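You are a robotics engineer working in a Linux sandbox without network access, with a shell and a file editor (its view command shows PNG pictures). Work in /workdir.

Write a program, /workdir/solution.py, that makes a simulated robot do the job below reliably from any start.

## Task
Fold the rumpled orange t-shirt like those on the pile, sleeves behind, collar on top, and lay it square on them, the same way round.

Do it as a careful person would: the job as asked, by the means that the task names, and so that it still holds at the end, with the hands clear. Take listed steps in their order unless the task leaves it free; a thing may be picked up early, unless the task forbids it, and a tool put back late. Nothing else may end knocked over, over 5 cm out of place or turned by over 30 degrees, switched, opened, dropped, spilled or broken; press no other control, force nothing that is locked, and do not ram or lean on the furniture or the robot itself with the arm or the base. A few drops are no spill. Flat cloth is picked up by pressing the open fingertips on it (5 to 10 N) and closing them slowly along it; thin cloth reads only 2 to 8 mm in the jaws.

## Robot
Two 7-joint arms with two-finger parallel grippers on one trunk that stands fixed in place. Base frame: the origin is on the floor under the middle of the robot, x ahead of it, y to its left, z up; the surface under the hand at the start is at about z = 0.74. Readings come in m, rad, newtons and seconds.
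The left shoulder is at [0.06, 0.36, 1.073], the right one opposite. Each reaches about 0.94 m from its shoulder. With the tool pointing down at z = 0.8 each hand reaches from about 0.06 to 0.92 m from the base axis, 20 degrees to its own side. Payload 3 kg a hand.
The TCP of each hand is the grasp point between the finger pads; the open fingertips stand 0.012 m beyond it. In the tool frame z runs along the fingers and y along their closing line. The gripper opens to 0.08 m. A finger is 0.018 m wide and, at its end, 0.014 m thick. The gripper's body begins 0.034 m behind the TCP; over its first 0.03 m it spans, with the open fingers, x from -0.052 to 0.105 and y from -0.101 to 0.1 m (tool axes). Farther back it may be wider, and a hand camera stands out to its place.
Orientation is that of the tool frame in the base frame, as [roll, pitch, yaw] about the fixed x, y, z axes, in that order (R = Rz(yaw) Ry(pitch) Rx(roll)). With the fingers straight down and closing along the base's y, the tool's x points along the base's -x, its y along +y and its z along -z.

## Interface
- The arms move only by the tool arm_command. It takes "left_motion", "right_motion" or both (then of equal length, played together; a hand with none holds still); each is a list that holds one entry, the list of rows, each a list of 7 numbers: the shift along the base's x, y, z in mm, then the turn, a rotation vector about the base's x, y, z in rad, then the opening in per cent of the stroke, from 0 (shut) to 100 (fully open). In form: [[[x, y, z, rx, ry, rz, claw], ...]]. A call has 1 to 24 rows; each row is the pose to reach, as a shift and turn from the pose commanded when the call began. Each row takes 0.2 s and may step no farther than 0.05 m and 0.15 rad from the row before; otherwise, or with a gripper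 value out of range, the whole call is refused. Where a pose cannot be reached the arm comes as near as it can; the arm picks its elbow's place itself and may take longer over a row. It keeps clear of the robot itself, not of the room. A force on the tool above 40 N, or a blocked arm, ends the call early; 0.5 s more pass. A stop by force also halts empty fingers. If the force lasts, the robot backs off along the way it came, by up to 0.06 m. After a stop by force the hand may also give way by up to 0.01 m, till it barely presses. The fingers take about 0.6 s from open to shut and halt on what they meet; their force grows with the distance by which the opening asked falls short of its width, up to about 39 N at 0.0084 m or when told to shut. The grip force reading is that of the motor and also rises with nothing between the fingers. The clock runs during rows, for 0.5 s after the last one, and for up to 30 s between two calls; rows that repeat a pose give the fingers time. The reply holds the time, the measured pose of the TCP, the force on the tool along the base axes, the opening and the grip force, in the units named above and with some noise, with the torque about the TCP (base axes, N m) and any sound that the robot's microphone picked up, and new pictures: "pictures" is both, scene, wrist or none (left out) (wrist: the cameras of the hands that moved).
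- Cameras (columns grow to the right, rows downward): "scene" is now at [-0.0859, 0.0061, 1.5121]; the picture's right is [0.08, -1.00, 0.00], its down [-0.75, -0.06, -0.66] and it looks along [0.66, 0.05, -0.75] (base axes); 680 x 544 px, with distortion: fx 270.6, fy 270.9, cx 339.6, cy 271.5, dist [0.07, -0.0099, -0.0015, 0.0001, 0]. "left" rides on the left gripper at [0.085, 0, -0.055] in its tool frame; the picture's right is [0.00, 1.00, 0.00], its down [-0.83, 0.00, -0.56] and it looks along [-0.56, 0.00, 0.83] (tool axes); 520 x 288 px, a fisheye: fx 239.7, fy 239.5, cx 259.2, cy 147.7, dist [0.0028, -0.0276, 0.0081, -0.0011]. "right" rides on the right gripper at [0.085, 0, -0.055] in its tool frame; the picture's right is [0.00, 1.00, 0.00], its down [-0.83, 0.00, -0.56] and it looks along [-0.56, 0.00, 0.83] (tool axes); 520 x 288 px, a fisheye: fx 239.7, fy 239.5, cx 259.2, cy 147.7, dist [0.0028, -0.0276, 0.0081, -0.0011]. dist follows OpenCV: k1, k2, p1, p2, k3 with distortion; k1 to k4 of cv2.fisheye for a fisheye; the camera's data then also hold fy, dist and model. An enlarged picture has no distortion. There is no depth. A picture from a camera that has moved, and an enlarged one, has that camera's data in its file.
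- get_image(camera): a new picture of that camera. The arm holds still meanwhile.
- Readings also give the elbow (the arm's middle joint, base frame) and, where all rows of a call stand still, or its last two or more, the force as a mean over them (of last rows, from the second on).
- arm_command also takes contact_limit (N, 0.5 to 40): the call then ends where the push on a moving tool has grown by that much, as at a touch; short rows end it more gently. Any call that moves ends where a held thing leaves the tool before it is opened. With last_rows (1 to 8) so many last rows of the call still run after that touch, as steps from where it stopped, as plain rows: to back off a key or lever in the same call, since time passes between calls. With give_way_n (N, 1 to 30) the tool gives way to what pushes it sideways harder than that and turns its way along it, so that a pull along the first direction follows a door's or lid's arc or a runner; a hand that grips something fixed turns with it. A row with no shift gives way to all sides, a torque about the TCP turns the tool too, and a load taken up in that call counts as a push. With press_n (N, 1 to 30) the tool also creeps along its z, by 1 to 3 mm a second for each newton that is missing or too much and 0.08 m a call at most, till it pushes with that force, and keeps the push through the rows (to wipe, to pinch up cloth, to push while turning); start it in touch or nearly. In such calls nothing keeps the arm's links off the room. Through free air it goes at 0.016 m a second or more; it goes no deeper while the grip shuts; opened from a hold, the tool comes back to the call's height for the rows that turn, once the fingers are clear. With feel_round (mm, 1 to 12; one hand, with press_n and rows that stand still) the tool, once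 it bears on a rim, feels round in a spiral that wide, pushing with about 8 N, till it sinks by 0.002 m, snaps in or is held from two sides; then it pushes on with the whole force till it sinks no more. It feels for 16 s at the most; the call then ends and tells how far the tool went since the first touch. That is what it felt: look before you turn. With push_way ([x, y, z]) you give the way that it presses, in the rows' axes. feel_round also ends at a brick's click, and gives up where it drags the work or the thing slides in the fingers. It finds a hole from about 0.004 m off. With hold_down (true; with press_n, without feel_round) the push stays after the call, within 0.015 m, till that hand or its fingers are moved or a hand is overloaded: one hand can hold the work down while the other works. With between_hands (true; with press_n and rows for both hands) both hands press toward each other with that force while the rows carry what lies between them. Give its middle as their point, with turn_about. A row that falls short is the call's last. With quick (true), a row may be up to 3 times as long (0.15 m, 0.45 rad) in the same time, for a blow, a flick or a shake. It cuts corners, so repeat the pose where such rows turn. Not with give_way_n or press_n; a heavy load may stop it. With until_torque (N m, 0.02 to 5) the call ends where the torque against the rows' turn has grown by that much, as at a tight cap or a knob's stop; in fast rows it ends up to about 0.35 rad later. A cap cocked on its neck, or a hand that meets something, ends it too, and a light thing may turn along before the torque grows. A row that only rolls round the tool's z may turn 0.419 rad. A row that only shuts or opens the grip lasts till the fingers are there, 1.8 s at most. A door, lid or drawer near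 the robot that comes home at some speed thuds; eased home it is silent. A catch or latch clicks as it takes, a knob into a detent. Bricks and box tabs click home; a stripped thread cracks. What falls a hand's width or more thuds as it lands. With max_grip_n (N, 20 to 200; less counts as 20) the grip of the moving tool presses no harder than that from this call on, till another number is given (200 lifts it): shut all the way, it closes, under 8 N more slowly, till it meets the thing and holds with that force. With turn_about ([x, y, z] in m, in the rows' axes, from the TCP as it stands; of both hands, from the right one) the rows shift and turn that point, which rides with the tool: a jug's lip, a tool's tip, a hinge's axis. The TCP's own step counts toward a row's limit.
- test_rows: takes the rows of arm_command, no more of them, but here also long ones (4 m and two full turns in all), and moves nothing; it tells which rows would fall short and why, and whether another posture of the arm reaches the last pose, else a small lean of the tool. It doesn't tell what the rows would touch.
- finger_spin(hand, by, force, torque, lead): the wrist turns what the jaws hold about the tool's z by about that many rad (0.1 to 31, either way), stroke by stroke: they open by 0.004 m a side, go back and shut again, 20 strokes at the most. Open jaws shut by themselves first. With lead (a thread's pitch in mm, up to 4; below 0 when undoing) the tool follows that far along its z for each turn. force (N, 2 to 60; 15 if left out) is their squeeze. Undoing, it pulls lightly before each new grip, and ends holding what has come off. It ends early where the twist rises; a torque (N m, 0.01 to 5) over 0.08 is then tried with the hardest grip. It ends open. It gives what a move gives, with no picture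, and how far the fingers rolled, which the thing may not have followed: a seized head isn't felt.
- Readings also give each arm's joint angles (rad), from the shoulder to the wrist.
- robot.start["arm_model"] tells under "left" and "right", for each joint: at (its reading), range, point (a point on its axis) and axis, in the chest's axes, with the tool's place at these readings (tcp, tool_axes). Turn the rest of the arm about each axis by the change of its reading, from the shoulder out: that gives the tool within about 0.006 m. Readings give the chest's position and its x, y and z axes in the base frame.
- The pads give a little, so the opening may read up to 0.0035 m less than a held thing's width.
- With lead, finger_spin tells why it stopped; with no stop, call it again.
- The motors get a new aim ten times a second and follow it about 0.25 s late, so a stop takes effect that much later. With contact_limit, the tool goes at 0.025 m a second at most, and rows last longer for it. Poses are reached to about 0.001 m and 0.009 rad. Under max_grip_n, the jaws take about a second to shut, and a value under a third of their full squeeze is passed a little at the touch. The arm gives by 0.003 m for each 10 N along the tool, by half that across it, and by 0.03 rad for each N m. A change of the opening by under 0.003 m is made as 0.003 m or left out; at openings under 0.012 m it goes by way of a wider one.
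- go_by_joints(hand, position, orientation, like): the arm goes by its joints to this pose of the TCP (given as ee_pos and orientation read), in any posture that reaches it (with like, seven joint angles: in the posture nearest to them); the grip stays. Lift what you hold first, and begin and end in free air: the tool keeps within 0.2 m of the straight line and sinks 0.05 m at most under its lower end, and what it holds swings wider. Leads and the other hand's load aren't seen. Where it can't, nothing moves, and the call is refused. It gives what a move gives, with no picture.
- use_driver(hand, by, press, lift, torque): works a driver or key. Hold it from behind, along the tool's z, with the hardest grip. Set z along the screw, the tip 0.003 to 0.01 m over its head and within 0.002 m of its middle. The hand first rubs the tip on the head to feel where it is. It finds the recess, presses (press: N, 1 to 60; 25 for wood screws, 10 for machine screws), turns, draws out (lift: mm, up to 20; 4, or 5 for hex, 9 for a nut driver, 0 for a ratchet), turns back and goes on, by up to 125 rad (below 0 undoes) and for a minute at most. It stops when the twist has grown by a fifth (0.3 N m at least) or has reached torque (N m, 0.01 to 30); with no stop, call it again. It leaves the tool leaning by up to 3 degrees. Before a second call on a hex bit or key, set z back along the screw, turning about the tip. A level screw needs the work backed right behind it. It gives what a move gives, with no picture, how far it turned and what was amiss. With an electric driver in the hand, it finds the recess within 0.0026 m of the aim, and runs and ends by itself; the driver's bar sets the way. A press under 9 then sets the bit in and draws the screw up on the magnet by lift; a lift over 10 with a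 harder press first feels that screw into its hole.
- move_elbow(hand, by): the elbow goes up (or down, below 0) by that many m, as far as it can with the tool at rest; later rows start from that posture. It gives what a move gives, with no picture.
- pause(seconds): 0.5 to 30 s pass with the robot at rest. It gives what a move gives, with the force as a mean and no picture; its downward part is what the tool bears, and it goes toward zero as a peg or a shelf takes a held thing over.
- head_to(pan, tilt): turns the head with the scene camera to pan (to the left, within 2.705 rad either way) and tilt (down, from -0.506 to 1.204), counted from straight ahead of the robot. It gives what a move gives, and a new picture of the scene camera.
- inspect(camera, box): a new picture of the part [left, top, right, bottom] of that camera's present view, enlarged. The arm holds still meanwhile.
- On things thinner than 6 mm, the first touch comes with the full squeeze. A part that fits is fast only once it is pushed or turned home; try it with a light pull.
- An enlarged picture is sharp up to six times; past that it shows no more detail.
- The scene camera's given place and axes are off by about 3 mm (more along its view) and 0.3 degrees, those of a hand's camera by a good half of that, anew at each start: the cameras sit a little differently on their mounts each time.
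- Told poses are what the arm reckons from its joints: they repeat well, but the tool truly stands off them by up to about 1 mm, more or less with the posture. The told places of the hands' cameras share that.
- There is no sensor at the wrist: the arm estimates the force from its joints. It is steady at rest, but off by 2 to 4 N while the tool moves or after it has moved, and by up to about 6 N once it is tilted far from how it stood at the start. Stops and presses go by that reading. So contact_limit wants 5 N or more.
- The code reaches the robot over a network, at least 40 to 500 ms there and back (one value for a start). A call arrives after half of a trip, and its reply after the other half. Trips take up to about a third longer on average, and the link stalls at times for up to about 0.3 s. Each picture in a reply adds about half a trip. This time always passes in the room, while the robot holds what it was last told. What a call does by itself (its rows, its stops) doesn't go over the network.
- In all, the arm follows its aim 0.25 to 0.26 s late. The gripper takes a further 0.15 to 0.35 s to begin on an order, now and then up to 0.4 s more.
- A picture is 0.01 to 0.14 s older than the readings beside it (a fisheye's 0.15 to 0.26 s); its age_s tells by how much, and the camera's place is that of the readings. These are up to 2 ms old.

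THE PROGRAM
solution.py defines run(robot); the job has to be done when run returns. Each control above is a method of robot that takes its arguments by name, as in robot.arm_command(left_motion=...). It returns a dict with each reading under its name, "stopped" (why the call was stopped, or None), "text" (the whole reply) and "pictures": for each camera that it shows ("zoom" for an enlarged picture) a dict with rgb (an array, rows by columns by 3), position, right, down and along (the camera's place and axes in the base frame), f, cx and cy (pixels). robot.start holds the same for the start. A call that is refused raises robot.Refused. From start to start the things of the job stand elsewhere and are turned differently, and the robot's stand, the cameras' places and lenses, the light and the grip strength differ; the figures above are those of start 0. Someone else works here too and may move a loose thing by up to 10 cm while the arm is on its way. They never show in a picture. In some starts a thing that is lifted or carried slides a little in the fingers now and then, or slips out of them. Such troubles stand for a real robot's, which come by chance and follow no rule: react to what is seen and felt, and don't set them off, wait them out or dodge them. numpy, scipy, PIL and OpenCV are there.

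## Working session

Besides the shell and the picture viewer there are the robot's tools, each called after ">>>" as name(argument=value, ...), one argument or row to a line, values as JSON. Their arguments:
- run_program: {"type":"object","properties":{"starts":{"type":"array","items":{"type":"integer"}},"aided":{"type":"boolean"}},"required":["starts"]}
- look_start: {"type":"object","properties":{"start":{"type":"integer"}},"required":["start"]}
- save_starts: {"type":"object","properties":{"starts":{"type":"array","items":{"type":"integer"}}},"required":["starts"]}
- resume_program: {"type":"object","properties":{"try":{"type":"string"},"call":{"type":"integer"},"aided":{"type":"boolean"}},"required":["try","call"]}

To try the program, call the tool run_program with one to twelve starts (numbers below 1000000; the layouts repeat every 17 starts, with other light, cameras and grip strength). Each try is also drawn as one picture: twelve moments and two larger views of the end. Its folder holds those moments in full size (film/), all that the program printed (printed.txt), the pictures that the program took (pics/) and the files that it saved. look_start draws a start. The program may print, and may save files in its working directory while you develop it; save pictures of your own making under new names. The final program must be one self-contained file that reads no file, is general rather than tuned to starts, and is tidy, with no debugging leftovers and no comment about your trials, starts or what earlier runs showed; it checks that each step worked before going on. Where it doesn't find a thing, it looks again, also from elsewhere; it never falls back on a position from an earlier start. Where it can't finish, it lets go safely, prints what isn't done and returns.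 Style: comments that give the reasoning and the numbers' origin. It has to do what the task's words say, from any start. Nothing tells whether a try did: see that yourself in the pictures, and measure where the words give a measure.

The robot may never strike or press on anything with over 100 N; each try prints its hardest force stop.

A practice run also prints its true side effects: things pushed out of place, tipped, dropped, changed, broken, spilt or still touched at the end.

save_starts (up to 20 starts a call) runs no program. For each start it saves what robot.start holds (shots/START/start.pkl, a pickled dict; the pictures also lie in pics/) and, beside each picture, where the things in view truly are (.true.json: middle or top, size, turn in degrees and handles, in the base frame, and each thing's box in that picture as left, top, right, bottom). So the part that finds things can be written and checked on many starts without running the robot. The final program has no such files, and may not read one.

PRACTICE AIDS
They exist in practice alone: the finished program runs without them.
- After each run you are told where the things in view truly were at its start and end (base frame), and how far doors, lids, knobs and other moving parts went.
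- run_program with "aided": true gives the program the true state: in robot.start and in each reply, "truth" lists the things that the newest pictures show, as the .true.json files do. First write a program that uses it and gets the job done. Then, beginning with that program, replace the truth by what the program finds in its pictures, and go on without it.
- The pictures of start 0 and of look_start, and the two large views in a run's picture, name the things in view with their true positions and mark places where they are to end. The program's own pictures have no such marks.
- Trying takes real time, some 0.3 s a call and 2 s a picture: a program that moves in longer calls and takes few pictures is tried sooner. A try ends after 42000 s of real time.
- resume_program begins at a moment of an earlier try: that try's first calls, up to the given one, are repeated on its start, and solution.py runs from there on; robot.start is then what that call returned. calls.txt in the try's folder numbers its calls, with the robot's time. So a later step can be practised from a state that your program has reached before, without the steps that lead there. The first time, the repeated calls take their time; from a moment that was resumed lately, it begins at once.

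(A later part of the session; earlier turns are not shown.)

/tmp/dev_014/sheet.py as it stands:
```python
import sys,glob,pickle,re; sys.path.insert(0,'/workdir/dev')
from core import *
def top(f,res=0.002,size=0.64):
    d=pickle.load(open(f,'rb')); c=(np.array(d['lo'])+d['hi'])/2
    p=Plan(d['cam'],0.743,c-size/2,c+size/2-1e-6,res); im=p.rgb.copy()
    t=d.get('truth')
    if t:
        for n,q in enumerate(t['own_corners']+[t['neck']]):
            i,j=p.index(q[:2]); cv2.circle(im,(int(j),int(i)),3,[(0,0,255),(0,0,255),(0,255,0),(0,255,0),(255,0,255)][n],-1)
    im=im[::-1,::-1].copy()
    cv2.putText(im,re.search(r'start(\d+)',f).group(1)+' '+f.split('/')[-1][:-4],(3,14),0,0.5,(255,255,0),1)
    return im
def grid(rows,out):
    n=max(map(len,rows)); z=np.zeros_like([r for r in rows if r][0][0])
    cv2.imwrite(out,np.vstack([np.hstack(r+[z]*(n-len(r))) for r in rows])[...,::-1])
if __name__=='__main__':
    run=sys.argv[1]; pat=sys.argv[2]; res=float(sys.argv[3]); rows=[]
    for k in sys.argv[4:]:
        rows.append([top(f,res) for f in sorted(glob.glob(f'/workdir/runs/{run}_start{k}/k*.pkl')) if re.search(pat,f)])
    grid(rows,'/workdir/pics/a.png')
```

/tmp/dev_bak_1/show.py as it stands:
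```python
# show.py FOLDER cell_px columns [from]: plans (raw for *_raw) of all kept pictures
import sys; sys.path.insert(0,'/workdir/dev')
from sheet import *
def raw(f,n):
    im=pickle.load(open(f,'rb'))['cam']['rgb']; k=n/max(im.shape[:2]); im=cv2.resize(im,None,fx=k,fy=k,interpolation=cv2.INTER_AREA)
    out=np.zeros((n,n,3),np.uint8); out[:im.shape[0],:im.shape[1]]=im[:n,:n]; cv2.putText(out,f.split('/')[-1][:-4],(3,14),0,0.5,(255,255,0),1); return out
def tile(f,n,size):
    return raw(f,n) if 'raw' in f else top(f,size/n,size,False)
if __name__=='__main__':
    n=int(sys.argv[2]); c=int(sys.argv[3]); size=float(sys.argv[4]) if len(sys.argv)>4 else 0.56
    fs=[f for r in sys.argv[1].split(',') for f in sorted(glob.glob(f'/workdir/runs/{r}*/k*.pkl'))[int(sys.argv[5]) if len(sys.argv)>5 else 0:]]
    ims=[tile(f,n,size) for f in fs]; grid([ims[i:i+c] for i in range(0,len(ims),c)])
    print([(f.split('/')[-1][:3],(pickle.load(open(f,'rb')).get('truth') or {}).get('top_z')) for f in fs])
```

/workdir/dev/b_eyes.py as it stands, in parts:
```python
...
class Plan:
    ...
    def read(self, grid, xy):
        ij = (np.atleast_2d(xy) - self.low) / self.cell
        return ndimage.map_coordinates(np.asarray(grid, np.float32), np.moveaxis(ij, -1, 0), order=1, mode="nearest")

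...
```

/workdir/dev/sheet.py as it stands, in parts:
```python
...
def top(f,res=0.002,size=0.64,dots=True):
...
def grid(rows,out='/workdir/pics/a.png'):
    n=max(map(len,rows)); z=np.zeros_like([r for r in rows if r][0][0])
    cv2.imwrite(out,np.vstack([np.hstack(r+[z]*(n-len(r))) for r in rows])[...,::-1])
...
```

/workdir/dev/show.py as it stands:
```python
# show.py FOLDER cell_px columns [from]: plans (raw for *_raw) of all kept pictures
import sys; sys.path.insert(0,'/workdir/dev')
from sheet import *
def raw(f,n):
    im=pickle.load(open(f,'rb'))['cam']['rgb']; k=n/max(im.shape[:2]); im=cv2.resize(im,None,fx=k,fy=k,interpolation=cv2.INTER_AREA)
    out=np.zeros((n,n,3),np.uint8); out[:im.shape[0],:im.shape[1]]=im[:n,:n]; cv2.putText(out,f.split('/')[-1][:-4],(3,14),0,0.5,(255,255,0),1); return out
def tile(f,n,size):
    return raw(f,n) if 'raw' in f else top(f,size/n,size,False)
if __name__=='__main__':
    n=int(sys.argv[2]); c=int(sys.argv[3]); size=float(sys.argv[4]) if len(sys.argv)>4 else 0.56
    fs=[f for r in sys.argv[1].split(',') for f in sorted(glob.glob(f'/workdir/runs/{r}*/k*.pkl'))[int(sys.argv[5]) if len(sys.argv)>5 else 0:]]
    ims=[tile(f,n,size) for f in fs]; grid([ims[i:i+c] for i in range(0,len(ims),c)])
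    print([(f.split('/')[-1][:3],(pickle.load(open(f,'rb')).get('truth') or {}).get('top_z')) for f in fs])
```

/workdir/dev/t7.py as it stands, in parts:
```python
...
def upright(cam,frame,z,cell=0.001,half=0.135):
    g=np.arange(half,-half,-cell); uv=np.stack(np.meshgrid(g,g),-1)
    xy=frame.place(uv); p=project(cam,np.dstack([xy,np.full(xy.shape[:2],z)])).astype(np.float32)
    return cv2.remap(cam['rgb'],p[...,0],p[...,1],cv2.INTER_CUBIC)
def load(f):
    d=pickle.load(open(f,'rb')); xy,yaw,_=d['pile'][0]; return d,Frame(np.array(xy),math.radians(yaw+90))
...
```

```bash
cd /workdir; sed -n 1,270p dev/d_job.py
```

```text
# ---------------------------------------------------------------- the job

BITE = 0.034         # cloth that a pinch gathers from the edge: the 16 mm inset and half of the opening
HANG = 0.392         # the strip's length under the fingertips: the shirt's at the shoulders, less most of a bite
HALF_HOLD = 0.074    # half of the least distance at which two upright hands clear each other
SPLAY = 0.28         # hands that lean apart by this angle leave room between the arms and keep the strip's sides shut
ROUNDING = 0.003     # the pile's rounded sides lie this much farther out than they are seen


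class Job(Worker):
    def __init__(self, robot):
        super().__init__(robot)
        self.attempts = VAR["attempts"]
        self.faults = []
        self.rounds = VAR["rounds"]
        self.loaded = False  # whether the shirt may lie on the pile

    @property
    def rise(self):
        """The pile's height over the table."""
        return self.pile.top - self.top

    # ------------------------------------------------------------ unfolding

    def spread_out(self):
        """Gets the shirt flat and face down at the site, collar toward the robot; three or four rounds mostly do."""
        done, failed = [], []
        while self.rounds > 0:
            shape = self.look()
            room = self.make_room(shape)
            flat = shape.flat_frame()
            in_place = room and flat is not None and self.at_site(flat)
            if in_place and shape.print_centre() is None:
                return shape, flat
            self.rounds -= 1
            kind, grips, turn = self.choose_hold(shape, done, failed) if room and not in_place else ("rope", None, 0)
            DEV("HOLD", kind, round(turn, 2), "face up" if in_place else "")  #DEV
            try:
                if grips:
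                    self.pinch(grips, 0.004 if kind == "hem" else 0.008)
                    self.lay_flat(kind, turn)
                elif in_place:
                    # It lies face up. The wearer's left side must come to the right hand, where a rope's held end goes.
                    kind = self.lay_rope(shape.edge(flat, -1, SLEEVE_V))
                else:
                    # After a failure, another side of the cloth is tried.
                    kind = self.lay_rope(self.true_tip(shape, way(2.0 * (failed.count("rope") // 2))))
                done, failed = done + [kind], []
            except Mishap as mishap:
                DEV("MISHAP", mishap)  #DEV
                failed.append(kind)
                laid = self.recover()
                if laid:
                    done, failed = done + [laid], []
        raise GiveUp("the shirt could not be spread out")

    def at_site(self, frame):
        return abs(wrap(frame.angle - self.site.angle - math.pi)) < 0.3 and dist(frame.place([0, LENGTH]), self.site.origin) < 0.07

    def choose_hold(self, shape, done, failed):
        """The best two-handed hold that the outline offers, its grips and the turn that squares it; else a rope."""
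        across = normal(way(self.site.angle))
        ends = [shape.tip(across), shape.tip(-across)]
        holds = [("hem", shape.hem_corners() if done[-3:] != ["hem"] * 3 else None)]
        if done[-1:] == ["rope"]:
            holds.append(("ends", ends))
        elif done[-1:] == ["ends"] or done[-2:] == ["ends", "sleeves"]:
            # The ends were a sleeve and the opposite hem corner. The other sleeve hung lowest and now lies
            # farthest out; of the two ends, its fellow is the one farther from it.
            far = shape.tip(way(self.site.angle))
            holds.append(("sleeves", [far, max(ends, key=lambda end: dist(end.xy, far.xy))]))
        for kind, spots in holds:
            if spots is None or failed.count(kind) > 1:
                continue
            line = unit(spots[0].xy - spots[1].xy)
            turn = wrap(heading(across) - heading(line if line[1] > 0 else -line))
            # With one hand behind the other, the arms would meet.
            grips = self.grip_pair(spots, turn=turn) if abs(line[1]) > 0.3 else None
            if grips:
                return kind, grips, turn
        return "rope", None, 0

    def true_tip(self, shape, toward):
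        """The cloth's tip on one side. The scene camera casts high folds over it, so a hand's camera looks too."""
        plan = shape.plan
        xy = shape.tip(toward).xy - toward * 0.05
        hand = next((h for h in HANDS if self.viewpoints(h, [xy], self.top)), None)
        if hand is None:
            return shape.tip(toward)
        cam = self.look_down(hand, [xy], self.top)[0]
        KEEP("tip", cam=cam, lo=xy - 0.2, hi=xy + 0.2)  #DEV
        top_view = Plan(cam, plan.z, plan.low, plan.xy[-1, -1] + plan.cell / 2)
        unseen = ~top_view.seen | (np.linalg.norm(plan.xy - xy, axis=-1) > 0.14)
        return (plan.shapes(shape.mask & (top_view.orange | unseen)) or [shape])[0].tip(toward)

    def lay_rope(self, spot, rise=0.0):
        """Hangs the shirt from one point and lays it out in a line, which puts the point farthest from it at the other end."""
        options = [(grip.cost + (1.5 if hand == "right" else 0), hand, grip)
                   for hand in HANDS for grip in self.grips(hand, spot, rise=rise)[:1]]
        if not options:
            raise Mishap("the cloth's tip is out of reach")
        _, hand, grip = min(options, key=lambda o: o[0])
        DEV("ROPE", hand, spot.xy.round(3), spot.inward.round(2))  #DEV
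        self.park([h for h in HANDS if h != hand])
        self.pinch({hand: grip}, 0.02 if rise else 0.01)
        return self.trail(hand, rise)

    def trail(self, hand, rise=0.0):
        """Lays what one hand holds across the site, the held end to the right; tells what that makes of it.

        The shirt hangs about 0.5 m long. The right hand stays clear of the left arm, so it only makes a heap.
        """
        arms, site = self.arms, self.site
        now = arms.pose[hand].pos
        # Cloth on the pile is lifted nearly free first, so as not to drag the top shirt along.
        self.carry({hand: arms.aim(hand, at(now, max(now[2], self.top + (0.45 if rise else 0.15))))})
        end = next((u for u in np.arange(-0.23, 0.2, 0.02) if self.pile.beyond(site.place([u, 0.15])) > (0.14 if rise else 0.08)), 0.2)
        starts = np.arange(0.28 if hand == "left" else 0.0, 0, -0.02)
        start = next((u for u in starts if in_reach(hand, self.above(site.place([u, 0.15]), 0.53))), 0.0)
        path = [(start, 0.53), (start - 0.06, 0.42), (end + 0.06, 0.05), (end, 0.02)]
        self.carry(*({hand: arms.aim(hand, self.above(site.place([u, 0.15]), height))} for u, height in path))
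        self.let_go([hand])
        return "rope" if hand == "left" else "heap"

    def lay_flat(self, kind, turn):
        """Hangs the shirt between both hands and draws it out on the site, so that friction smooths it."""
        arms, site = self.arms, self.site
        yaw = {h: arms.pose[h].yaw + turn for h in HANDS}
        width = dist(arms.pose["left"].pos, arms.pose["right"].pos)

        def line(v, height, lean=(0.0, 0.0)):
            return {h: arms.aim(h, self.above(site.place([SIDE[h] * width / 2, v]), height), yaw[h], lean=lean) for h in HANDS}

        def out_to(v, height):
            lines = [line(v - back, height) for back in np.arange(0, 0.15, 0.01)]
            return next((poses for poses in lines if all(in_reach(h, poses[h].pos) for h in HANDS)), lines[-1])

        self.carry({h: arms.aim(h, arms.pose[h].pos + UP * 0.12) for h in HANDS})
        # Each path starts with the lower end just free and slants down, dragging it some 5 cm.
        if kind == "hem":
            back = -way(site.angle)
            path = [line(0.15, 0.46), line(-0.06, 0.44, back * 0.5), line(0.35, 0.06), line(LENGTH - 0.024, 0.012)]
        else:
            self.carry(line(0.25, 0.42))
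            width = 0.56
            arms.try_move({**line(0.25, 0.42), "step": 0.01}, contact_limit=6)
            self.check_held(HANDS)
            width = dist(arms.pose["left"].pos, arms.pose["right"].pos) - 0.012
            path = [line(0.25, 0.42), out_to(0.47, 0.38), line(0.14, 0.05), line(0.09, 0.012)]
        self.carry(*path)
        self.let_go(HANDS)

    def recover(self):
        """Parks the hands after a miss, slip or stop. Cloth that still hangs is laid down first; tells as what."""
        arms = self.arms
        hanging = [h for h in HANDS if arms.holds(h) and arms.pose[h].pos[2] > self.top + 0.1][:1]
        try:
            self.let_go([h for h in HANDS if h not in hanging])
            return self.trail(hanging[0], self.rise if self.loaded else 0.0) if hanging else None
        except Mishap:
            self.free_hands()
            return None

    def free_hands(self):
        """Opens and parks one hand at a time, so that neither is in the other's way."""
        for hand in 2 * sorted(HANDS, key=lambda h: -self.arms.pose[h].pos[2]):
            try:
                self.let_go([hand])
            except Mishap:
                self.arms.raise_elbow(hand)

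    # ------------------------------------------------------------ folding

    def fold_in(self, hand, spot, frame, lying, line, arch):
        """Carries the side's edge from a spot to the mirror image of where it lay flat; the side follows it."""
        arms = self.arms
        grips = self.grips(hand, spot, askew=0.9)
        self.pinch(grips and {hand: grips[0]})
        u, v = frame.own(lying.xy)
        start, end = arms.pose[hand].pos[:2], frame.place([math.copysign(1, u) * (2 * line - (abs(u) - BITE)), v])
        arc = [self.above(start + (end - start) * (1 - math.cos(t)) / 2, 0.003 + 0.003 * t + arch * dist(start, end) * math.sin(t))
               for t in np.linspace(0, math.pi, 8)[1:]]
        self.carry(*({hand: arms.aim(hand, pos)} for pos in arc))
        self.let_go([hand])
        return self.look()

    def fold_sides(self, flat, frame):
        """Folds both sides onto the back, each first at the hem and then by its sleeve; returns the strip's outline."""
        shape = flat
        for hand in HANDS:
            side = -SIDE[hand]
            edge = shape.edge(frame, side, VAR["hem_v"])
            shape = self.fold_in(hand, edge, frame, edge, VAR["hem_line"], 0.5)
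            # That has drawn the sleeve some 2 cm toward the hem.
            shape = self.fold_in(hand, shape.edge(frame, side, SLEEVE_V - VAR["drawn"]), frame, flat.edge(frame, side, SLEEVE_V), VAR["line"], 0.33)
        widths = np.array([[abs(frame.own(shape.edge(frame, side, v).xy)[0]) for v in np.linspace(0.03, 0.38, 8)] for side in (-1, 1)])
        DEV("strip", (widths * 1000).round().astype(int).tolist())  #DEV
        self.require(np.ptp(widths, axis=1).max() < 0.032 and abs(widths.sum(0).max() - self.pile.size[0]) < 0.035,
                     "the sides aren't folded straight")
        return shape

    def bar(self, frame, u, v, height, half=HALF_HOLD, splay=None, back=0.0, tilt=(0.0, 0.0)):
        """Both hands' poses side by side, the jaws closing along v; tilt sets the left one ahead and higher."""
        poses = {}
        splay = VAR["splay"] if splay is None else splay
        for hand in HANDS:
            side = SIDE[hand]
            yaw = frame.angle - side * math.pi / 2
            pos = self.above(frame.place([u + side * half, v + side * tilt[0] / 2]), height + side * tilt[1] / 2)
            poses[hand] = self.arms.aim(hand, pos, yaw, lean=way(yaw) * splay - way(frame.angle) * back)
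        return poses

    def lift_strip(self, strip, frame):
        """Hangs the strip from its shoulders; returns the frame under the hands and half of their distance."""
        # The folding may have bent the strip, so the axis is taken anew from its collar half.
        middles = [(strip.edge(frame, 1, v).xy + strip.edge(frame, -1, v).xy) / 2 for v in (0.37, 0.35, 0.33, 0.2, 0.16, 0.12)]
        axis = Frame(np.mean(middles[:3], 0), heading(np.mean(middles[3:], 0) - np.mean(middles[:3], 0)))
        uv = axis.own(strip.rim)
        # Close to the shoulders' corners, the pinches take in the folded sides too, which would else swing open.
        half = max(HALF_HOLD, np.ptp(uv[uv[:, 1] < 0, 0]) / 2 - VAR["inset"])
        v = np.mean([uv[abs(uv[:, 0] - u) < 0.005, 1].min() for u in (half, -half)])
        poses = self.bar(axis, 0, v + 0.016, 0, half, 0)
        self.pinch({h: Grip(p._replace(claw=45), way(axis.angle), 0) for h, p in poses.items()}, 0.007)
        DEV("lift", round(half, 3), round(v, 3), round(np.ptp(uv[uv[:, 1] < 0, 0]), 3), round(wrap(axis.angle - frame.angle - math.pi), 3), [self.arms.gap(h) for h in HANDS])  #DEV
        under = Frame(axis.place([0, v + 0.26]), axis.angle)
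        # Going toward the hem peels the strip off the table. Drawn apart, the shoulders take the sag out of the front.
        taut = half + VAR["spread"] / 2
        self.carry(self.bar(under, 0, -0.2, 0.1, half, 0), self.bar(under, 0, -0.11, 0.27, half, 0.7 * VAR["splay"]),
                   self.bar(under, 0, 0, self.rise + HANG + 0.025, taut))
        for hand in HANDS:
            self.arms.raise_elbow(hand)
        return under, taut

    def hem_offset(self, under):
        """How far to the left the hanging strip's lower end is, once it has stopped swinging."""
        self.arms.move({**self.arms.pose, "rows": 4})
        shape = self.look()
        # The outline is cast back from the table onto the upright plane through the hands.
        eye = shape.plan.cam["position"]
        near, rim = under.own(eye[:2]), under.own(shape.rim)
        share = near[1] / (near[1] - rim[:, 1])
        u, z = near[0] + share * (rim[:, 0] - near[0]), eye[2] + share * (shape.plan.z - eye[2])
        low = u[z < z.min() + 0.08]
        DEV("lower end", round((low.min() + low.max()) / 2, 3), "width", round(np.ptp(low), 3), "z", round(z.min() - self.top, 3))  #DEV
        self.check_held(HANDS)
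        self.require(np.ptp(low) < self.pile.size[0] + 0.04, "a side of the strip has swung open")
        return (low.min() + low.max()) / 2

    def fold_onto_pile(self, strip, frame):
        """Draws the hem half out on the pile and lays the collar half over it."""
        under, half = self.lift_strip(strip, frame)
        hanging = self.rise + HANG + 0.025
        # Unequal bites hang the strip askew. Raising a hand moves the hem about 1.5 times as far to its side.
        tilt = np.clip(-self.hem_offset(under) / 2, -0.012, 0.012)
        self.carry(self.bar(under, 0, 0, hanging, half, tilt=(0, tilt)))
        aside = -self.hem_offset(under)
        SNAP(self, under)  #DEV
        pile = self.pile.frame
        self.loaded = True
        above = self.bar(pile, aside, 0.085, hanging, half, tilt=(0, tilt))
        self.carry(above, {**above, "rows": 3})
        REL(self, "hang")  #DEV
        # This path drags the hem a little, which smooths that half and leaves it 0.187 m beyond the third point.
        path = ((0.075, HANG, 0.0), (VAR["hem"] - 0.14, 0.33, 0.2), (VAR["hem"] - 0.187, 0.3, 0.25), (VAR["hem"] - 0.2, 0.22, 0.25))
        self.carry(*({**self.bar(pile, aside * height / HANG, v, self.rise + height, half, back=back, tilt=(0, tilt)), "step": 0.03}
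                     for v, height, back in path))
        REL(self, "drawn")  #DEV
        # The collar half swings over on an arc about the fold.
        radius = 0.171
        self.carry(*(self.bar(pile, 0, VAR["land"] - radius * (1 - math.sin(t)), self.rise + 0.022 + 0.15 * math.cos(t),
```

```bash
cd /workdir; sed -n 270,500p dev/d_job.py; cat dev/log.py
```

```text
        self.carry(*(self.bar(pile, 0, VAR["land"] - radius * (1 - math.sin(t)), self.rise + 0.022 + 0.15 * math.cos(t),
                              half - VAR["narrow"] / 2 * (0.1 < t < 1.5), back=0.25 + (VAR["back"] - 0.25) * math.sin(t),
                              tilt=(tilt * math.sin(t), tilt * math.cos(t))) for t in np.linspace(0, math.pi / 2, 5)))
        REL(self, "landed")  #DEV
        # The sweep unrolls what the jaws had gathered.
        self.let_go(HANDS, sweep=way(pile.angle) * 0.03, rise=VAR["rise"])
        REL(self, "end")  #DEV

    def tuck(self, uv):
        """Pushes a bit of cloth that hangs over the pile's side up and in between the shirt's layers."""
        hand = "left" if uv[0] > 0 else "right"
        edge = self.pile.size[0] / 2 + ROUNDING
        outside = max(abs(uv[0]), edge) + 0.014

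        def pose(u, height):
            # The splayed fingers' inner edge stands 12 mm inward of the TCP.
            return {hand: self.bar(self.pile.frame, 0, uv[1], self.rise + height, u + 0.012)[hand]._replace(claw=15)}

        self.arms.move(pose(outside, 0.13), pose(outside, 0.03), {**pose(outside, -0.012), "rows": 2},
                       *({**pose(edge + u, height), "step": 0.008} for u, height in ((0.004, -0.01), (0.002, 0.003), (-0.006, 0.005))),
                       {**pose(edge - 0.006, 0.005), "rows": 2}, {**pose(outside, 0.005), "step": 0.015}, pose(outside, 0.13))

    def check_on_pile(self):
        """Tucks in what sticks out, and judges the shirt by its outline, its print and its shading."""
        pile = self.pile
        for tucks_left in (2, 1, 0):
            c = pile.frame.origin; KEEP("endraw", cam=self.eyes.enlarged(0.79, c - 0.16, c + 0.16).cam)  #DEV
            laid = self.measure_folded(pile.frame, pile.top + 0.03)
            uv, out = pile.sticking_out(laid)
            shift = pile.frame.own(laid.print_at) - pile.frame.own(pile.print_at)
            DEV("laid", "low", uv.min(0).round(3), "high", uv.max(0).round(3), "shift", shift.round(3), "top", round(laid.top - pile.top, 3), "out", out.max().round(3), uv[np.argmax(out)].round(3), "shading", round(laid.shading, 3), round(pile.shading, 3))  #DEV
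            REL(self, "laid")  #DEV
            # Pleats and a rolled collar shade the chest 1.5 to 2.3 times as strongly as the pile's; smooth cloth up to 1.3 times.
            smooth = laid.shading < 1.42 * pile.shading
            if out.max() < VAR["tuck_at"] or not tucks_left or not (smooth or VAR["tuck_all"] or self.attempts == 0):
                break
            self.park()
            todo = out.copy()
            while todo.max() > 0.007:
                worst = uv[np.argmax(todo)]
                DEV("TUCK", worst.round(3), todo.max().round(3))  #DEV
                self.tuck(worst)
                # The two fingers span 4 cm.
                todo[np.linalg.norm(uv - worst, axis=1) < 0.04] = 0
            self.park()
        self.require(laid.top > pile.top + 0.008, "the shirt doesn't lie on the pile")
        self.require(pile.beyond(laid.rim).max() < 0.022 and abs(shift).max() < 0.021, "the shirt doesn't lie square on the pile")
        self.require(smooth, "the shirt's chest or collar isn't smooth")
        self.require(out.max() < 0.013, "something sticks out at the shirt's side")

    # ------------------------------------------------------------ the pile

    def fence(self, frame, side, bend, gap=0.0, height=0.0):
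        """The right hand's pose with its open fingers along the foot of the pile, to push it toward that side of u.

        Both fingers bear alike when they stand off the middle by the path's bend times the square
        of the pile's friction radius, 8 cm. The lean keeps the gripper's body over the shirts.
        """
        lean = 0.15 if side > 0 else 0.45
        xy = frame.place([-side * (self.pile.size[0] / 2 + ROUNDING + TIP + gap), side * 0.08**2 * bend])
        return Pose(self.above(xy, 0.003 + height + tilt_rise(lean)), frame.angle + math.pi / 2, side * normal(way(frame.angle)) * lean, 100)

    def loading_place(self, strip):
        """Where both hands can work over the pile: at its home, or the nearest place that it can be slid to."""
        home = self.home

        def cost(length, bend):
            frame = home.slid(length, length * bend)
            pile = self.pile.moved(frame)
            far = stretch("left", frame.place([HALF_HOLD, 0.085]))
            # Up to 0.76 m the left hand reaches with its splay alone; beyond that it has to lean more and more.
            total = 0.25 * length + 0.03 * abs(length * bend) + 0.02 * (length > 0) + over(far - 0.76) + 5 * over(far - 0.82)
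            total += 0.3 * over(abs(frame.angle - 0.15) - 0.43)
            total += 5 * over(VAR["near"] - stretch("right", frame.place([-HALF_HOLD, -0.12])))
            total += 5 * over(0.03 - self.table.room(pile.corners()).min())
            for share in np.linspace(0, 1, 4):
                passing = self.pile.moved(home.slid(share * length, share * length * bend))
                total += 5 * over(0.04 - passing.beyond(strip.rim).min())
                for side in (1, -1) if length else ():
                    pose = self.fence(passing.frame, side, bend)
                    total += 5 * over(0.33 - stretch("right", pose.pos)) + (not reaches("right", pose.pos, pose.lean))
            return total

        options = [(0.0, 0.0)] + [(length, bend) for length in np.arange(0.06, 0.41, 0.02) for bend in np.arange(-4.5, 4.6, 0.5)]
        length, bend = min(options, key=lambda o: cost(*o))
        DEV("loading", round(length, 2), bend, round(cost(length, bend), 3), "far", stretch("left", home.slid(length, length * bend).place([HALF_HOLD, 0.085])).round(3))  #DEV
        return home.slid(length, length * bend)

    def slide_pile(self, goal):
        """Pushes the pile to a frame, always square to its side, since a slanting push slips; then measures it."""
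        start = self.pile.frame
        length = dist(start.origin, goal.origin)
        if abs(start.own(goal.origin)[0]) < 0.025:
            return
        side = np.sign(start.own(goal.origin)[0])
        bend = wrap(goal.angle - start.angle) / length
        curve = interpolate.CubicHermiteSpline([0, 1], [start.origin, goal.origin],
                                               [side * normal(way(f.angle)) * length for f in (start, goal)])
        frames = [Frame(curve(s), heading(-side * normal(curve(s, 1)))) for s in np.linspace(0, 1, 9)]

        def pose(frame, *offsets):
            return {"right": self.fence(frame, side, bend, *offsets)}

        self.arms.move(pose(start, 0.025, 0.15), pose(start, 0.025, 0.03), {**pose(start, 0.025), "rows": 2})
        self.arms.move({**pose(start), "step": 0.012}, *({**pose(f), "step": 0.02} for f in frames[1:]),
                       pose(goal), pose(goal, 0.025), pose(goal, 0.025, 0.12))
        self.pile = self.pile.moved(goal)
        self.measure_pile()

    def measure_pile(self):
        """Takes the pile's place anew; a shirt that lies on it would falsify its size and height."""
        seen = self.measure_folded(self.pile.frame, self.pile.top)
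        self.pile = self.pile.moved(seen.frame) if self.loaded else seen
        self.park(["right"])

    def make_room(self, shape):
        """Slides the pile to its siding, unless the shirt lies in the way; tells whether it is there."""
        off = self.pile.frame.own(self.siding.origin)[0]
        if off > -0.035:
            return True
        if min(pile.beyond(shape.rim).min() for pile in (self.pile, self.pile.moved(self.siding))) < 0.06:
            return False
        self.slide_pile(self.siding)
        return True

    def fetch_pile(self, strip):
        """The left hand seldom reaches the pile where it stands, so the pile comes nearer for the last fold."""
        self.measure_pile()
        self.slide_pile(self.loading_place(strip))

    def return_pile(self):
        self.slide_pile(self.home)
        self.slide_pile(self.pile.frame.slid(self.pile.frame.own(self.home.origin)[0], 0))
        self.park()
        # A thing counts as out of place from 5 cm or 30 degrees on.
        if dist(self.pile.frame.origin, self.home.origin) > 0.045 or abs(wrap(self.pile.frame.angle - self.home.angle)) > 0.45:
            raise Mishap("it didn't follow the hand")

    def take_off_pile(self):
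        """Lifts a badly laid shirt off the pile: by what hangs down to the table, else by its chest."""
        pile = self.pile
        self.park()
        wide = self.overview()
        fallen = [shape for shape in wide.shapes(self.beside_pile(wide)) if shape.area > 0.015]
        if fallen:
            self.lay_rope(fallen[0].tip(unit(fallen[0].centre - pile.frame.origin)), 0.001)
        else:
            self.lay_rope(Spot(pile.frame.place([0, 0.06]), -way(pile.frame.angle), False), self.rise)
        self.loaded = False
        self.measure_pile()

    # ------------------------------------------------------------ the whole job

    def require(self, good, fault):
        """A fault starts the job anew; in the last attempt it is only noted."""
        if not good:
            DEV("FAULT", fault)  #DEV
            if self.attempts > 0:
                raise Mishap(fault)
            self.faults.append(fault)

    def attempt(self):
        if self.site is None:
            self.survey()
        if self.loaded:
            self.take_off_pile()
        shape, frame = self.spread_out()
        DEV("FLAT", self.arms.reading["t"])  #DEV
        strip = self.fold_sides(shape, frame)
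        self.fetch_pile(strip)
        self.fold_onto_pile(strip, frame)
        self.check_on_pile()

    def do(self):
        while True:
            self.attempts -= 1
            try:
                return self.attempt()
            except Mishap as mishap:
                DEV("RESTART", mishap)  #DEV
                self.recover()
                if self.attempts == 0:
                    raise


VAR = {}


def REL(job, name):  #DEV
    if not _TRUTH[0] or not _PILE[0]: return  #DEV
    t = _TRUTH[0]; xy, yaw, _ = _PILE[0][0]; f = Frame(np.array(xy), math.radians(yaw + 90))  #DEV
    DEV("REL", name, [(*f.own(np.array(q[:2])).round(3).tolist(), round(q[2] - 0.782, 3)) for q in t["own_corners"] + [t["neck"]]], "top", t["top_z"], _PILE[0])  #DEV


def SNAP(job, under):  #DEV
    if VAR.get("wrist"):  #DEV
        for h in HANDS: KEEP("wraw", cam=job.eyes.take(h))  #DEV
    uv = project(job.eyes.scene, [at(under.place([d, 0]), z) for d in (-0.17, 0.17) for z in (0.77, 1.24)])  #DEV
    KEEP("raw", cam=job.arms.robot.inspect(camera="scene", box=[int(v) for v in np.r_[np.maximum(uv.min(0), 0), uv.max(0)]])["pictures"]["zoom"])  #DEV


def VARY(k):  #DEV
    return {}  #DEV


VAR.update(rounds=14, attempts=2, hem_v=0.045, hem_line=0.089, line=0.093, drawn=0.022, inset=0.022, spread=0.02, splay=0.28, narrow=0.02, back=0.45, hem=0.087, land=0.07, rise=0.02, near=0.29, wrist=0, tuck_at=0.009, tuck_all=1)  #DEV


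def run(robot):
    k = layout(robot)  #DEV
    VAR.update(VARY(k))  #DEV
    DEV('VAR', k, VARY(k))  #DEV
    job = Job(robot)
    try:
        job.do()
    except (Mishap, GiveUp) as reason:
        print("Not done:", reason)
        DEV("NOT DONE", reason)  #DEV
        job.free_hands()
    try:
        if job.home is not None:
            job.return_pile()
    except Mishap as reason:
        print("Not done: the pile may not be back in its place:", reason)
        job.free_hands()
    for fault in job.faults:
        print("Not done neatly:", fault)
import time, pickle, sys
_OUT=open('full.txt','w')
def DEV(*a): print(*a,file=_OUT,flush=True)
_T0=time.time(); _N=[0]; _TRUTH=[None]
_PILE=[None]
def _truth(rep):
    p=[(t["centre"][:2],t["yaw"],t["tilt"]) for t in sorted(rep.get("truth",[]) or [],key=lambda t:-t["centre"][2]) if 'yaw' in t and 'folded' in t['name']]
    if p: _PILE[0]=p
    for t in rep.get('truth',[]) or []:
        if 'own_corners' in t: _TRUTH[0]=t; return t
def LOG(arms, rows, options, done):
    r=arms.reading; t=_truth(r)
    s=f"[{time.time()-_T0:.0f}s t={r['t']}] {len(rows)} rows {options or ''} {'' if done else 'NOT DONE'}"
    for h in rows[0]:
        s+=f" | {h[0]} {r[h+'_ee_pos']} err={dist(r[h+'_ee_pos'],rows[-1][h].pos)*1000:.0f} yaw={rows[-1][h].yaw:.2f} lean={np.linalg.norm(rows[-1][h].lean):.2f} F={r[h+'_wrist_force']} gap={r[h+'_finger_gap']} g={r[h+'_grip_force']} q={[round(v,1) for v in r[h+'_joint angles']]}"
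    DEV(s)
    if not done or r['stopped']: DEV('   !!', r['stopped'], '|', ' / '.join(l for l in r['text'].split('\n') if not l.startswith(('left_','right_','chest','head','t:','left joints','right joints')))[:400])
    if t: DEV('      T', t['own_corners'], t['neck'], t['lies_open'], t['top_z'])
def KEEP(name, **what):
    _N[0]+=1
    what['truth']=_TRUTH[0]; what['pile']=_PILE[0]
    pickle.dump(what, open(f'k{_N[0]:02d}_{name}.pkl','wb'))
    DEV('   keep', _N[0], name, _PILE[0])
PILES={0:(.529,-.428,32),1:(.411,-.374,33),2:(.582,-.482,-30),3:(.452,-.391,-14),4:(.706,-.412,16),5:(.585,-.509,-23),6:(.465,-.196,-9),7:(.615,-.278,-33),8:(.568,-.41,-5),9:(.461,-.435,-9),10:(.588,-.36,-23),11:(.639,-.433,6),12:(.525,-.298,-3),13:(.496,-.285,12),14:(.458,-.356,-25),15:(.497,-.406,-19),16:(.411,-.428,-31)}
NEAR={0:.285,1:.19,2:.28,3:.235,4:.44,5:.24,6:.24,7:.285,8:.24,9:.29,10:.29,11:.39,12:.29,13:.24,14:.24,15:.24,16:.19}
def layout(robot):
    _truth(robot.start)
    return min(PILES,key=lambda k:dist(PILES[k][:2],_PILE[0][0][0])) if _PILE[0] else -1
```

```bash
cd /workdir; cat dev/t7.py dev/ends.py dev/t6.py dev/sheet.py; ls runs | tail -20; ls runs/035_start51
```

```text
# top views of ends in the pile's frame, with a high-pass version
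import sys; sys.path.insert(0,'/workdir/dev')
from sheet import *
def upright(cam,frame,z,cell=0.001,half=0.135):
    g=np.arange(half,-half,-cell); uv=np.stack(np.meshgrid(g,g),-1)
    xy=frame.place(uv); p=project(cam,np.dstack([xy,np.full(xy.shape[:2],z)])).astype(np.float32)
    return cv2.remap(cam['rgb'],p[...,0],p[...,1],cv2.INTER_CUBIC)
def load(f):
    d=pickle.load(open(f,'rb')); xy,yaw,_=d['pile'][0]; return d,Frame(np.array(xy),math.radians(yaw+90))
if __name__=='__main__':
    tiles=[]
    for r in sys.argv[1:]:
      for dd in sorted(glob.glob(f'/workdir/runs/{r}*')):
        fs=sorted(glob.glob(dd+'/k*_folded.pkl'))
        if 'laid' not in open(dd+'/full.txt').read(): continue
        d,fr=load(fs[-1]); im=upright(d['cams'][0],fr,0.80)
        L=np.log(im[...,0].astype(np.float32)+10); hp=cv2.GaussianBlur(L,(0,0),2)-cv2.GaussianBlur(L,(0,0),8)
        hp=np.repeat(np.clip(128+hp*900,0,255).astype(np.uint8)[...,None],3,2)
        t=d['truth']; n=fr.own(np.array(t['neck'][:2]))
        cv2.putText(im,dd.split('/')[-1].replace('_start',' ')+f" n{n[0]*1000:.0f},{n[1]*1000:.0f} z{t['top_z']}",(3,14),0,0.45,(255,255,0),1)
        tiles+=[im,hp]
    grid([tiles[i:i+6] for i in range(0,len(tiles),6)])
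# ends.py RUN px starts...: hanging strip, oblique end, top view
import sys; sys.path.insert(0,'/workdir/dev')
from show import *
run=sys.argv[1]; n=int(sys.argv[2]); rows=[]; what=sys.argv[3].split(',')
tiles=[]
for k in sys.argv[4:]:
    fs=sorted(glob.glob(f'/workdir/runs/{run}_start{k}/k*.pkl'))
    for w in what:
        c=[f for f in fs if f.endswith('_'+w+'.pkl')]
        tiles.append(tile(c[-1],n,0.34 if w!='look' else 0.56) if c else np.zeros((n,n,3),np.uint8))
c=max(1,1800//n)//len(what)*len(what)
grid([tiles[i:i+c] for i in range(0,len(tiles),c)])
import sys,glob,re,ast,numpy as np,math
for run in sys.argv[1:]:
  for d in sorted(glob.glob(f'/workdir/runs/{run}_start*')):
    L=open(d+'/full.txt').read().split('\n')
    var=[l for l in L if l.startswith('VAR')]
    print('==',d.split('/')[-1],var[0][:150] if var else '')
    lastT=None
    for l in L:
        if l.startswith('      T'):
            m=re.match(r"\s+T (\[\[.*\]\]) (\[.*?\])",l); lastT=(np.array(ast.literal_eval(m[1])),np.array(ast.literal_eval(m[2])))
        if l.startswith('lift') and lastT is not None:
            c,n=lastT; hem=c[:2,:2].mean(0); v=n[:2]-hem; v/=np.linalg.norm(v); u=np.array([-v[1],v[0]])
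            print('  strip',[(round(float((p[:2]-hem)@u),3),round(float((p[:2]-hem)@v),3)) for p in c],l[:70])
        if l.startswith('REL'): print('  ',l[4:l.index('top')+9])
import sys,glob,pickle,re; sys.path.insert(0,'/workdir/dev')
from lib import *
def top(f,res=0.002,size=0.64,dots=True):
    d=pickle.load(open(f,'rb')); z=0.743
    if 'lo' in d: c=(np.array(d['lo'])+d['hi'])/2
    else: c=np.array(d['pile'][0][0]); z=0.79
    if 'folded' in f and d.get('truth'): z=0.76 if d['truth']['centre'][2]<0.775 else 0.795
    p=Plan(d['cam'],z,c-size/2,c+size/2-1e-6,res); im=p.rgb.copy()
    t=d.get('truth')
    if t and dots:
        for n,q in enumerate(t['own_corners']+[t['neck']]):
            i,j=(q[:2]-p.low)/res; cv2.circle(im,(int(j),int(i)),2,[(0,0,255),(0,0,255),(0,255,0),(0,255,0),(255,0,255)][n],-1)
    if z>0.77 and d.get('pile'):
        xy,yaw,_=d['pile'][0]; q=Frame(np.array(xy),math.radians(yaw+90)).place(mirrored([(1,1),(1,-1)])*[.189/2,.229/2])
        cv2.polylines(im,[((q-p.low)/res)[:,::-1].astype(np.int32)],True,(0,255,255),1)
    im=im[::-1,::-1].copy()
    cv2.putText(im,re.search(r'start(\d+)',f).group(1)+' '+f.split('/')[-1][:-4],(3,14),0,0.5,(255,255,0),1)
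    return im
def grid(rows,out='/workdir/pics/a.png'):
    n=max(map(len,rows)); z=np.zeros_like([r for r in rows if r][0][0])
    cv2.imwrite(out,np.vstack([np.hstack(r+[z]*(n-len(r))) for r in rows])[...,::-1])
def after(run,k,mark):
    s=open(f'/workdir/runs/{run}_start{k}/full.txt').read()
    return max([int(n) for n in re.findall(r'keep (\d+)',s[:s.index(mark)])]) if mark in s else 99
if __name__=='__main__':
    # sheet.py RUN regex[@MARK] res[,size] starts...
    run=sys.argv[1]; pat,_,mark=sys.argv[2].partition('@'); a=[float(v) for v in sys.argv[3].split(',')]; rows=[]
    for k in sys.argv[4:]:
        n0=after(run,k,mark) if mark else 0
        rows.append([top(f,*a) for f in sorted(glob.glob(f'/workdir/runs/{run}_start{k}/k*.pkl')) if re.search(pat,f) and int(f.split('/')[-1][1:3])>=n0])
    grid(rows)
034_start26
034_start28
034_start35
034_start36
034_start41
034_start42
034_start46
034_start49
035_start51
035_start52
035_start53
035_start55
035_start56
035_start57
035_start58
035_start61
035_start64
035_start65
035_start67
035_start74
calls.txt
film
film.png
full.txt
k01_folded.pkl
k02_look.pkl
k03_tip.pkl
k04_look.pkl
k05_look.pkl
k06_look.pkl
k07_look.pkl
k08_look.pkl
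k09_look.pkl
k10_look.pkl
k11_folded.pkl
k12_folded.pkl
k13_look.pkl
k14_look.pkl
k15_raw.pkl
k16_endraw.pkl
k17_folded.pkl
k18_folded.pkl
pics
printed.txt
solution.py
```

```bash
cd /workdir; cat > dev/t10.py <<'EOF'
# every lay of a run: oblique view + top view, first measurement of each lay
import sys; sys.path.insert(0,'/workdir/dev')
from t7 import *
from show import tile
import re
run=sys.argv[1]; tiles=[]
for k in sys.argv[2:]:
    dd=f'/workdir/runs/{run}_start{k}'
    L=open(dd+'/full.txt').read().split('\n')
    first=False; raw=None; n=0
    for l in L:
        if l.startswith('REL end'): first=True; n+=1
        m=re.match(r'\s+keep (\d+) (\w+)',l)
        if m and first:
            f=f'{dd}/k{int(m[1]):02d}_{m[2]}.pkl'
            if m[2]=='endraw': raw=f
            if m[2]=='folded':
                d,fr=load(f); im=upright(d['cams'][0],fr,0.80,cell=0.0009,half=0.15)
                im=cv2.resize(im,(300,300))
                def px(u,v): return (int((0.15-u)/0.001),int((0.15-v)/0.001))
                cv2.rectangle(im,px(.0945,.1145),px(-.0945,-.1145),(0,255,255),1)
                cv2.putText(im,f"{k}.{n}",(3,14),0,0.5,(255,255,0),1)
                r=cv2.resize(pickle.load(open(raw,'rb'))['cam']['rgb'],(300,300),interpolation=cv2.INTER_AREA) if raw else np.zeros_like(im)
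                tiles+=[r,im]; first=False
grid([tiles[i:i+6] for i in range(0,len(tiles),6)])
EOF
python3 dev/t10.py 035 51 52 53 55 56 57 58 61 64 65 67 74
```

```text
(no output)
```

View /workdir/pics/a.png

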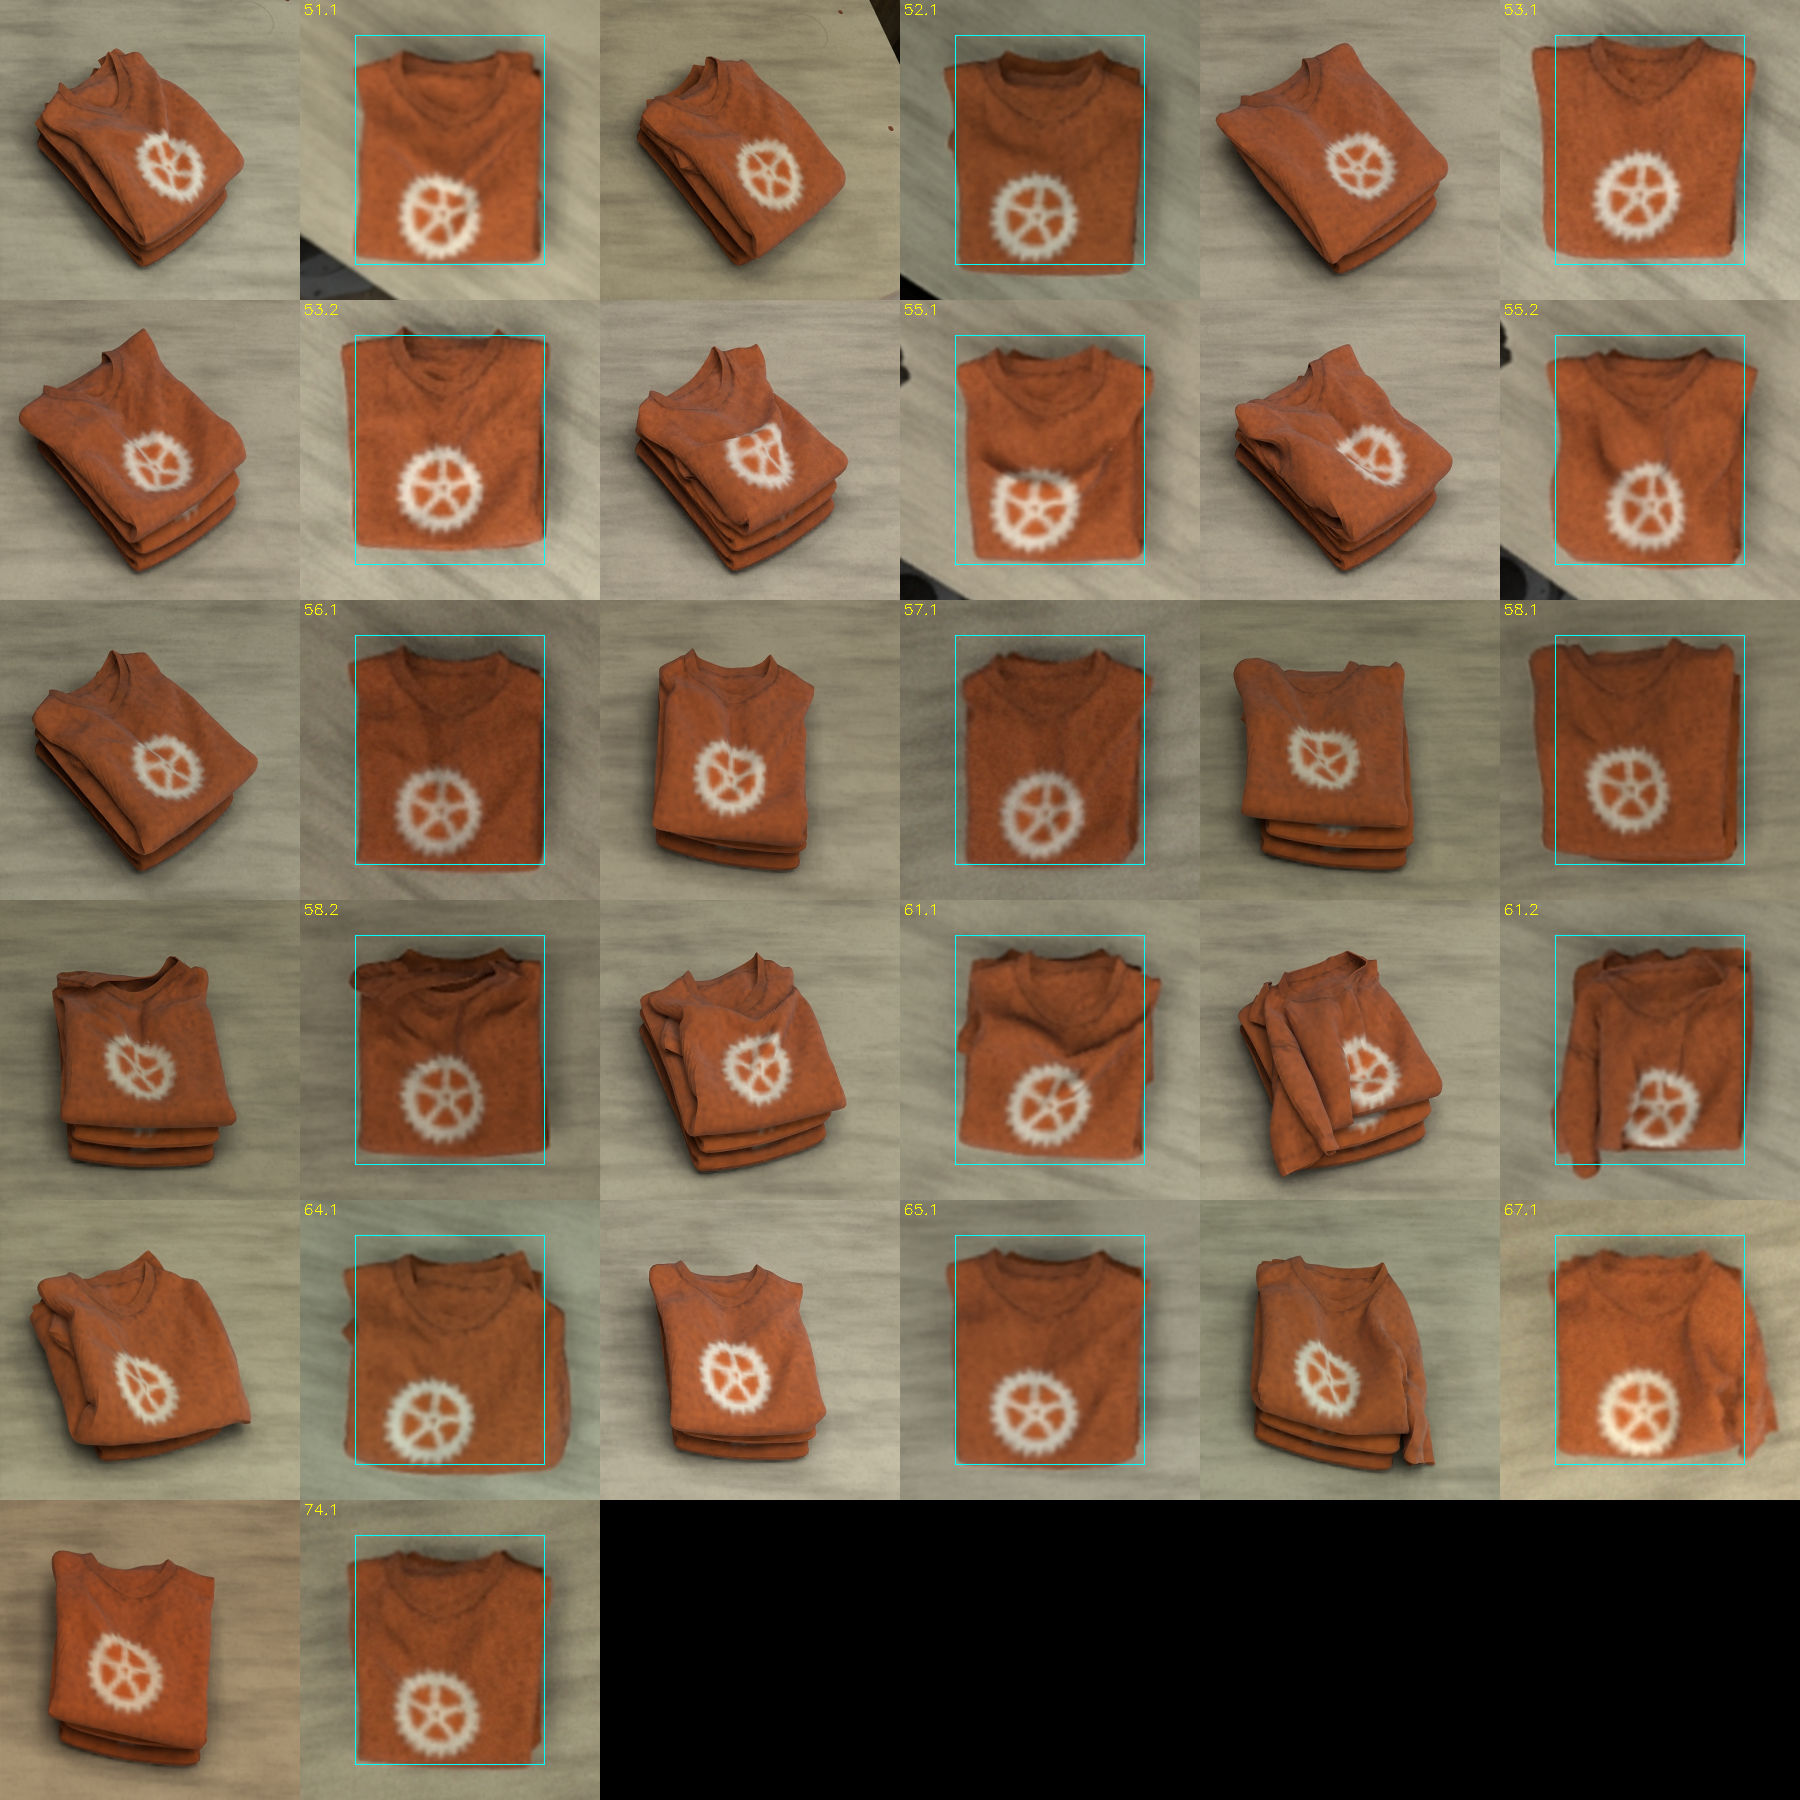

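```bash
cd /workdir; cat > dev/t11.py <<'EOF'
# per lay: flat, strip, hang
import sys; sys.path.insert(0,'/workdir/dev')
from t7 import *
import re
run=sys.argv[1]; tiles=[]; N=300
for k in sys.argv[2:]:
    dd=f'/workdir/runs/{run}_start{k}'
    L=open(dd+'/full.txt').read().split('\n')
    n=0; look=None; flat=strip=None
    for l in L:
        m=re.match(r'\s+keep (\d+) (\w+)',l)
        if m:
            f=f'{dd}/k{int(m[1]):02d}_{m[2]}.pkl'
            if m[2]=='look': look=f
            if m[2]=='raw':
                n+=1
                row=[]
                for g in (flat,strip):
                    im=top(g,0.54/N,0.54,False); im=cv2.resize(im,(N,N)); cv2.putText(im,f"{k}.{n}",(3,34),0,0.5,(255,255,0),1); row.append(im)
                r=pickle.load(open(f,'rb'))['cam']['rgb']; s=N/max(r.shape[:2]); r=cv2.resize(r,None,fx=s,fy=s,interpolation=cv2.INTER_AREA)
                z=np.zeros((N,N,3),np.uint8); z[:r.shape[0],:r.shape[1]]=r[:N,:N]; row.append(z)
                tiles+=row
        if l.startswith('FLAT'): flat=look
        if l.startswith('strip'): strip=look
grid([tiles[i:i+6] for i in range(0,len(tiles),6)])
EOF
python3 dev/t11.py 035 51 52 53 55 56 57 58 61 64 65 67 74 && python3 -c "
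import cv2; im=cv2.imread('/workdir/pics/a.png'); print(im.shape); cv2.imwrite('/workdir/pics/b.png',im[:1200]); cv2.imwrite('/workdir/pics/c.png',im[1200:])"; grep -h -E "^(strip|lift|lower end|laid)" runs/035_start{51,52,53,55,56,57,58,61,64,65,67,74}/full.txt | cut -c1-170 | head -5
```

```text
(2400, 1800, 3)
strip [[96, 94, 94, 94, 94, 91, 98, 103], [86, 84, 86, 86, 84, 82, 84, 85]]
lift 0.074 -0.075 0.187 -0.02 [0.003, 0.0068]
lower end -0.021 width 0.147 z 0.039
lower end -0.012 width 0.141 z 0.033
laid low [-0.095 -0.104] high [0.096 0.099] shift [ 0.006 -0.005] top 0.037 out 0.006 [-0.095  0.06 ] shading 0.039 0.027
```

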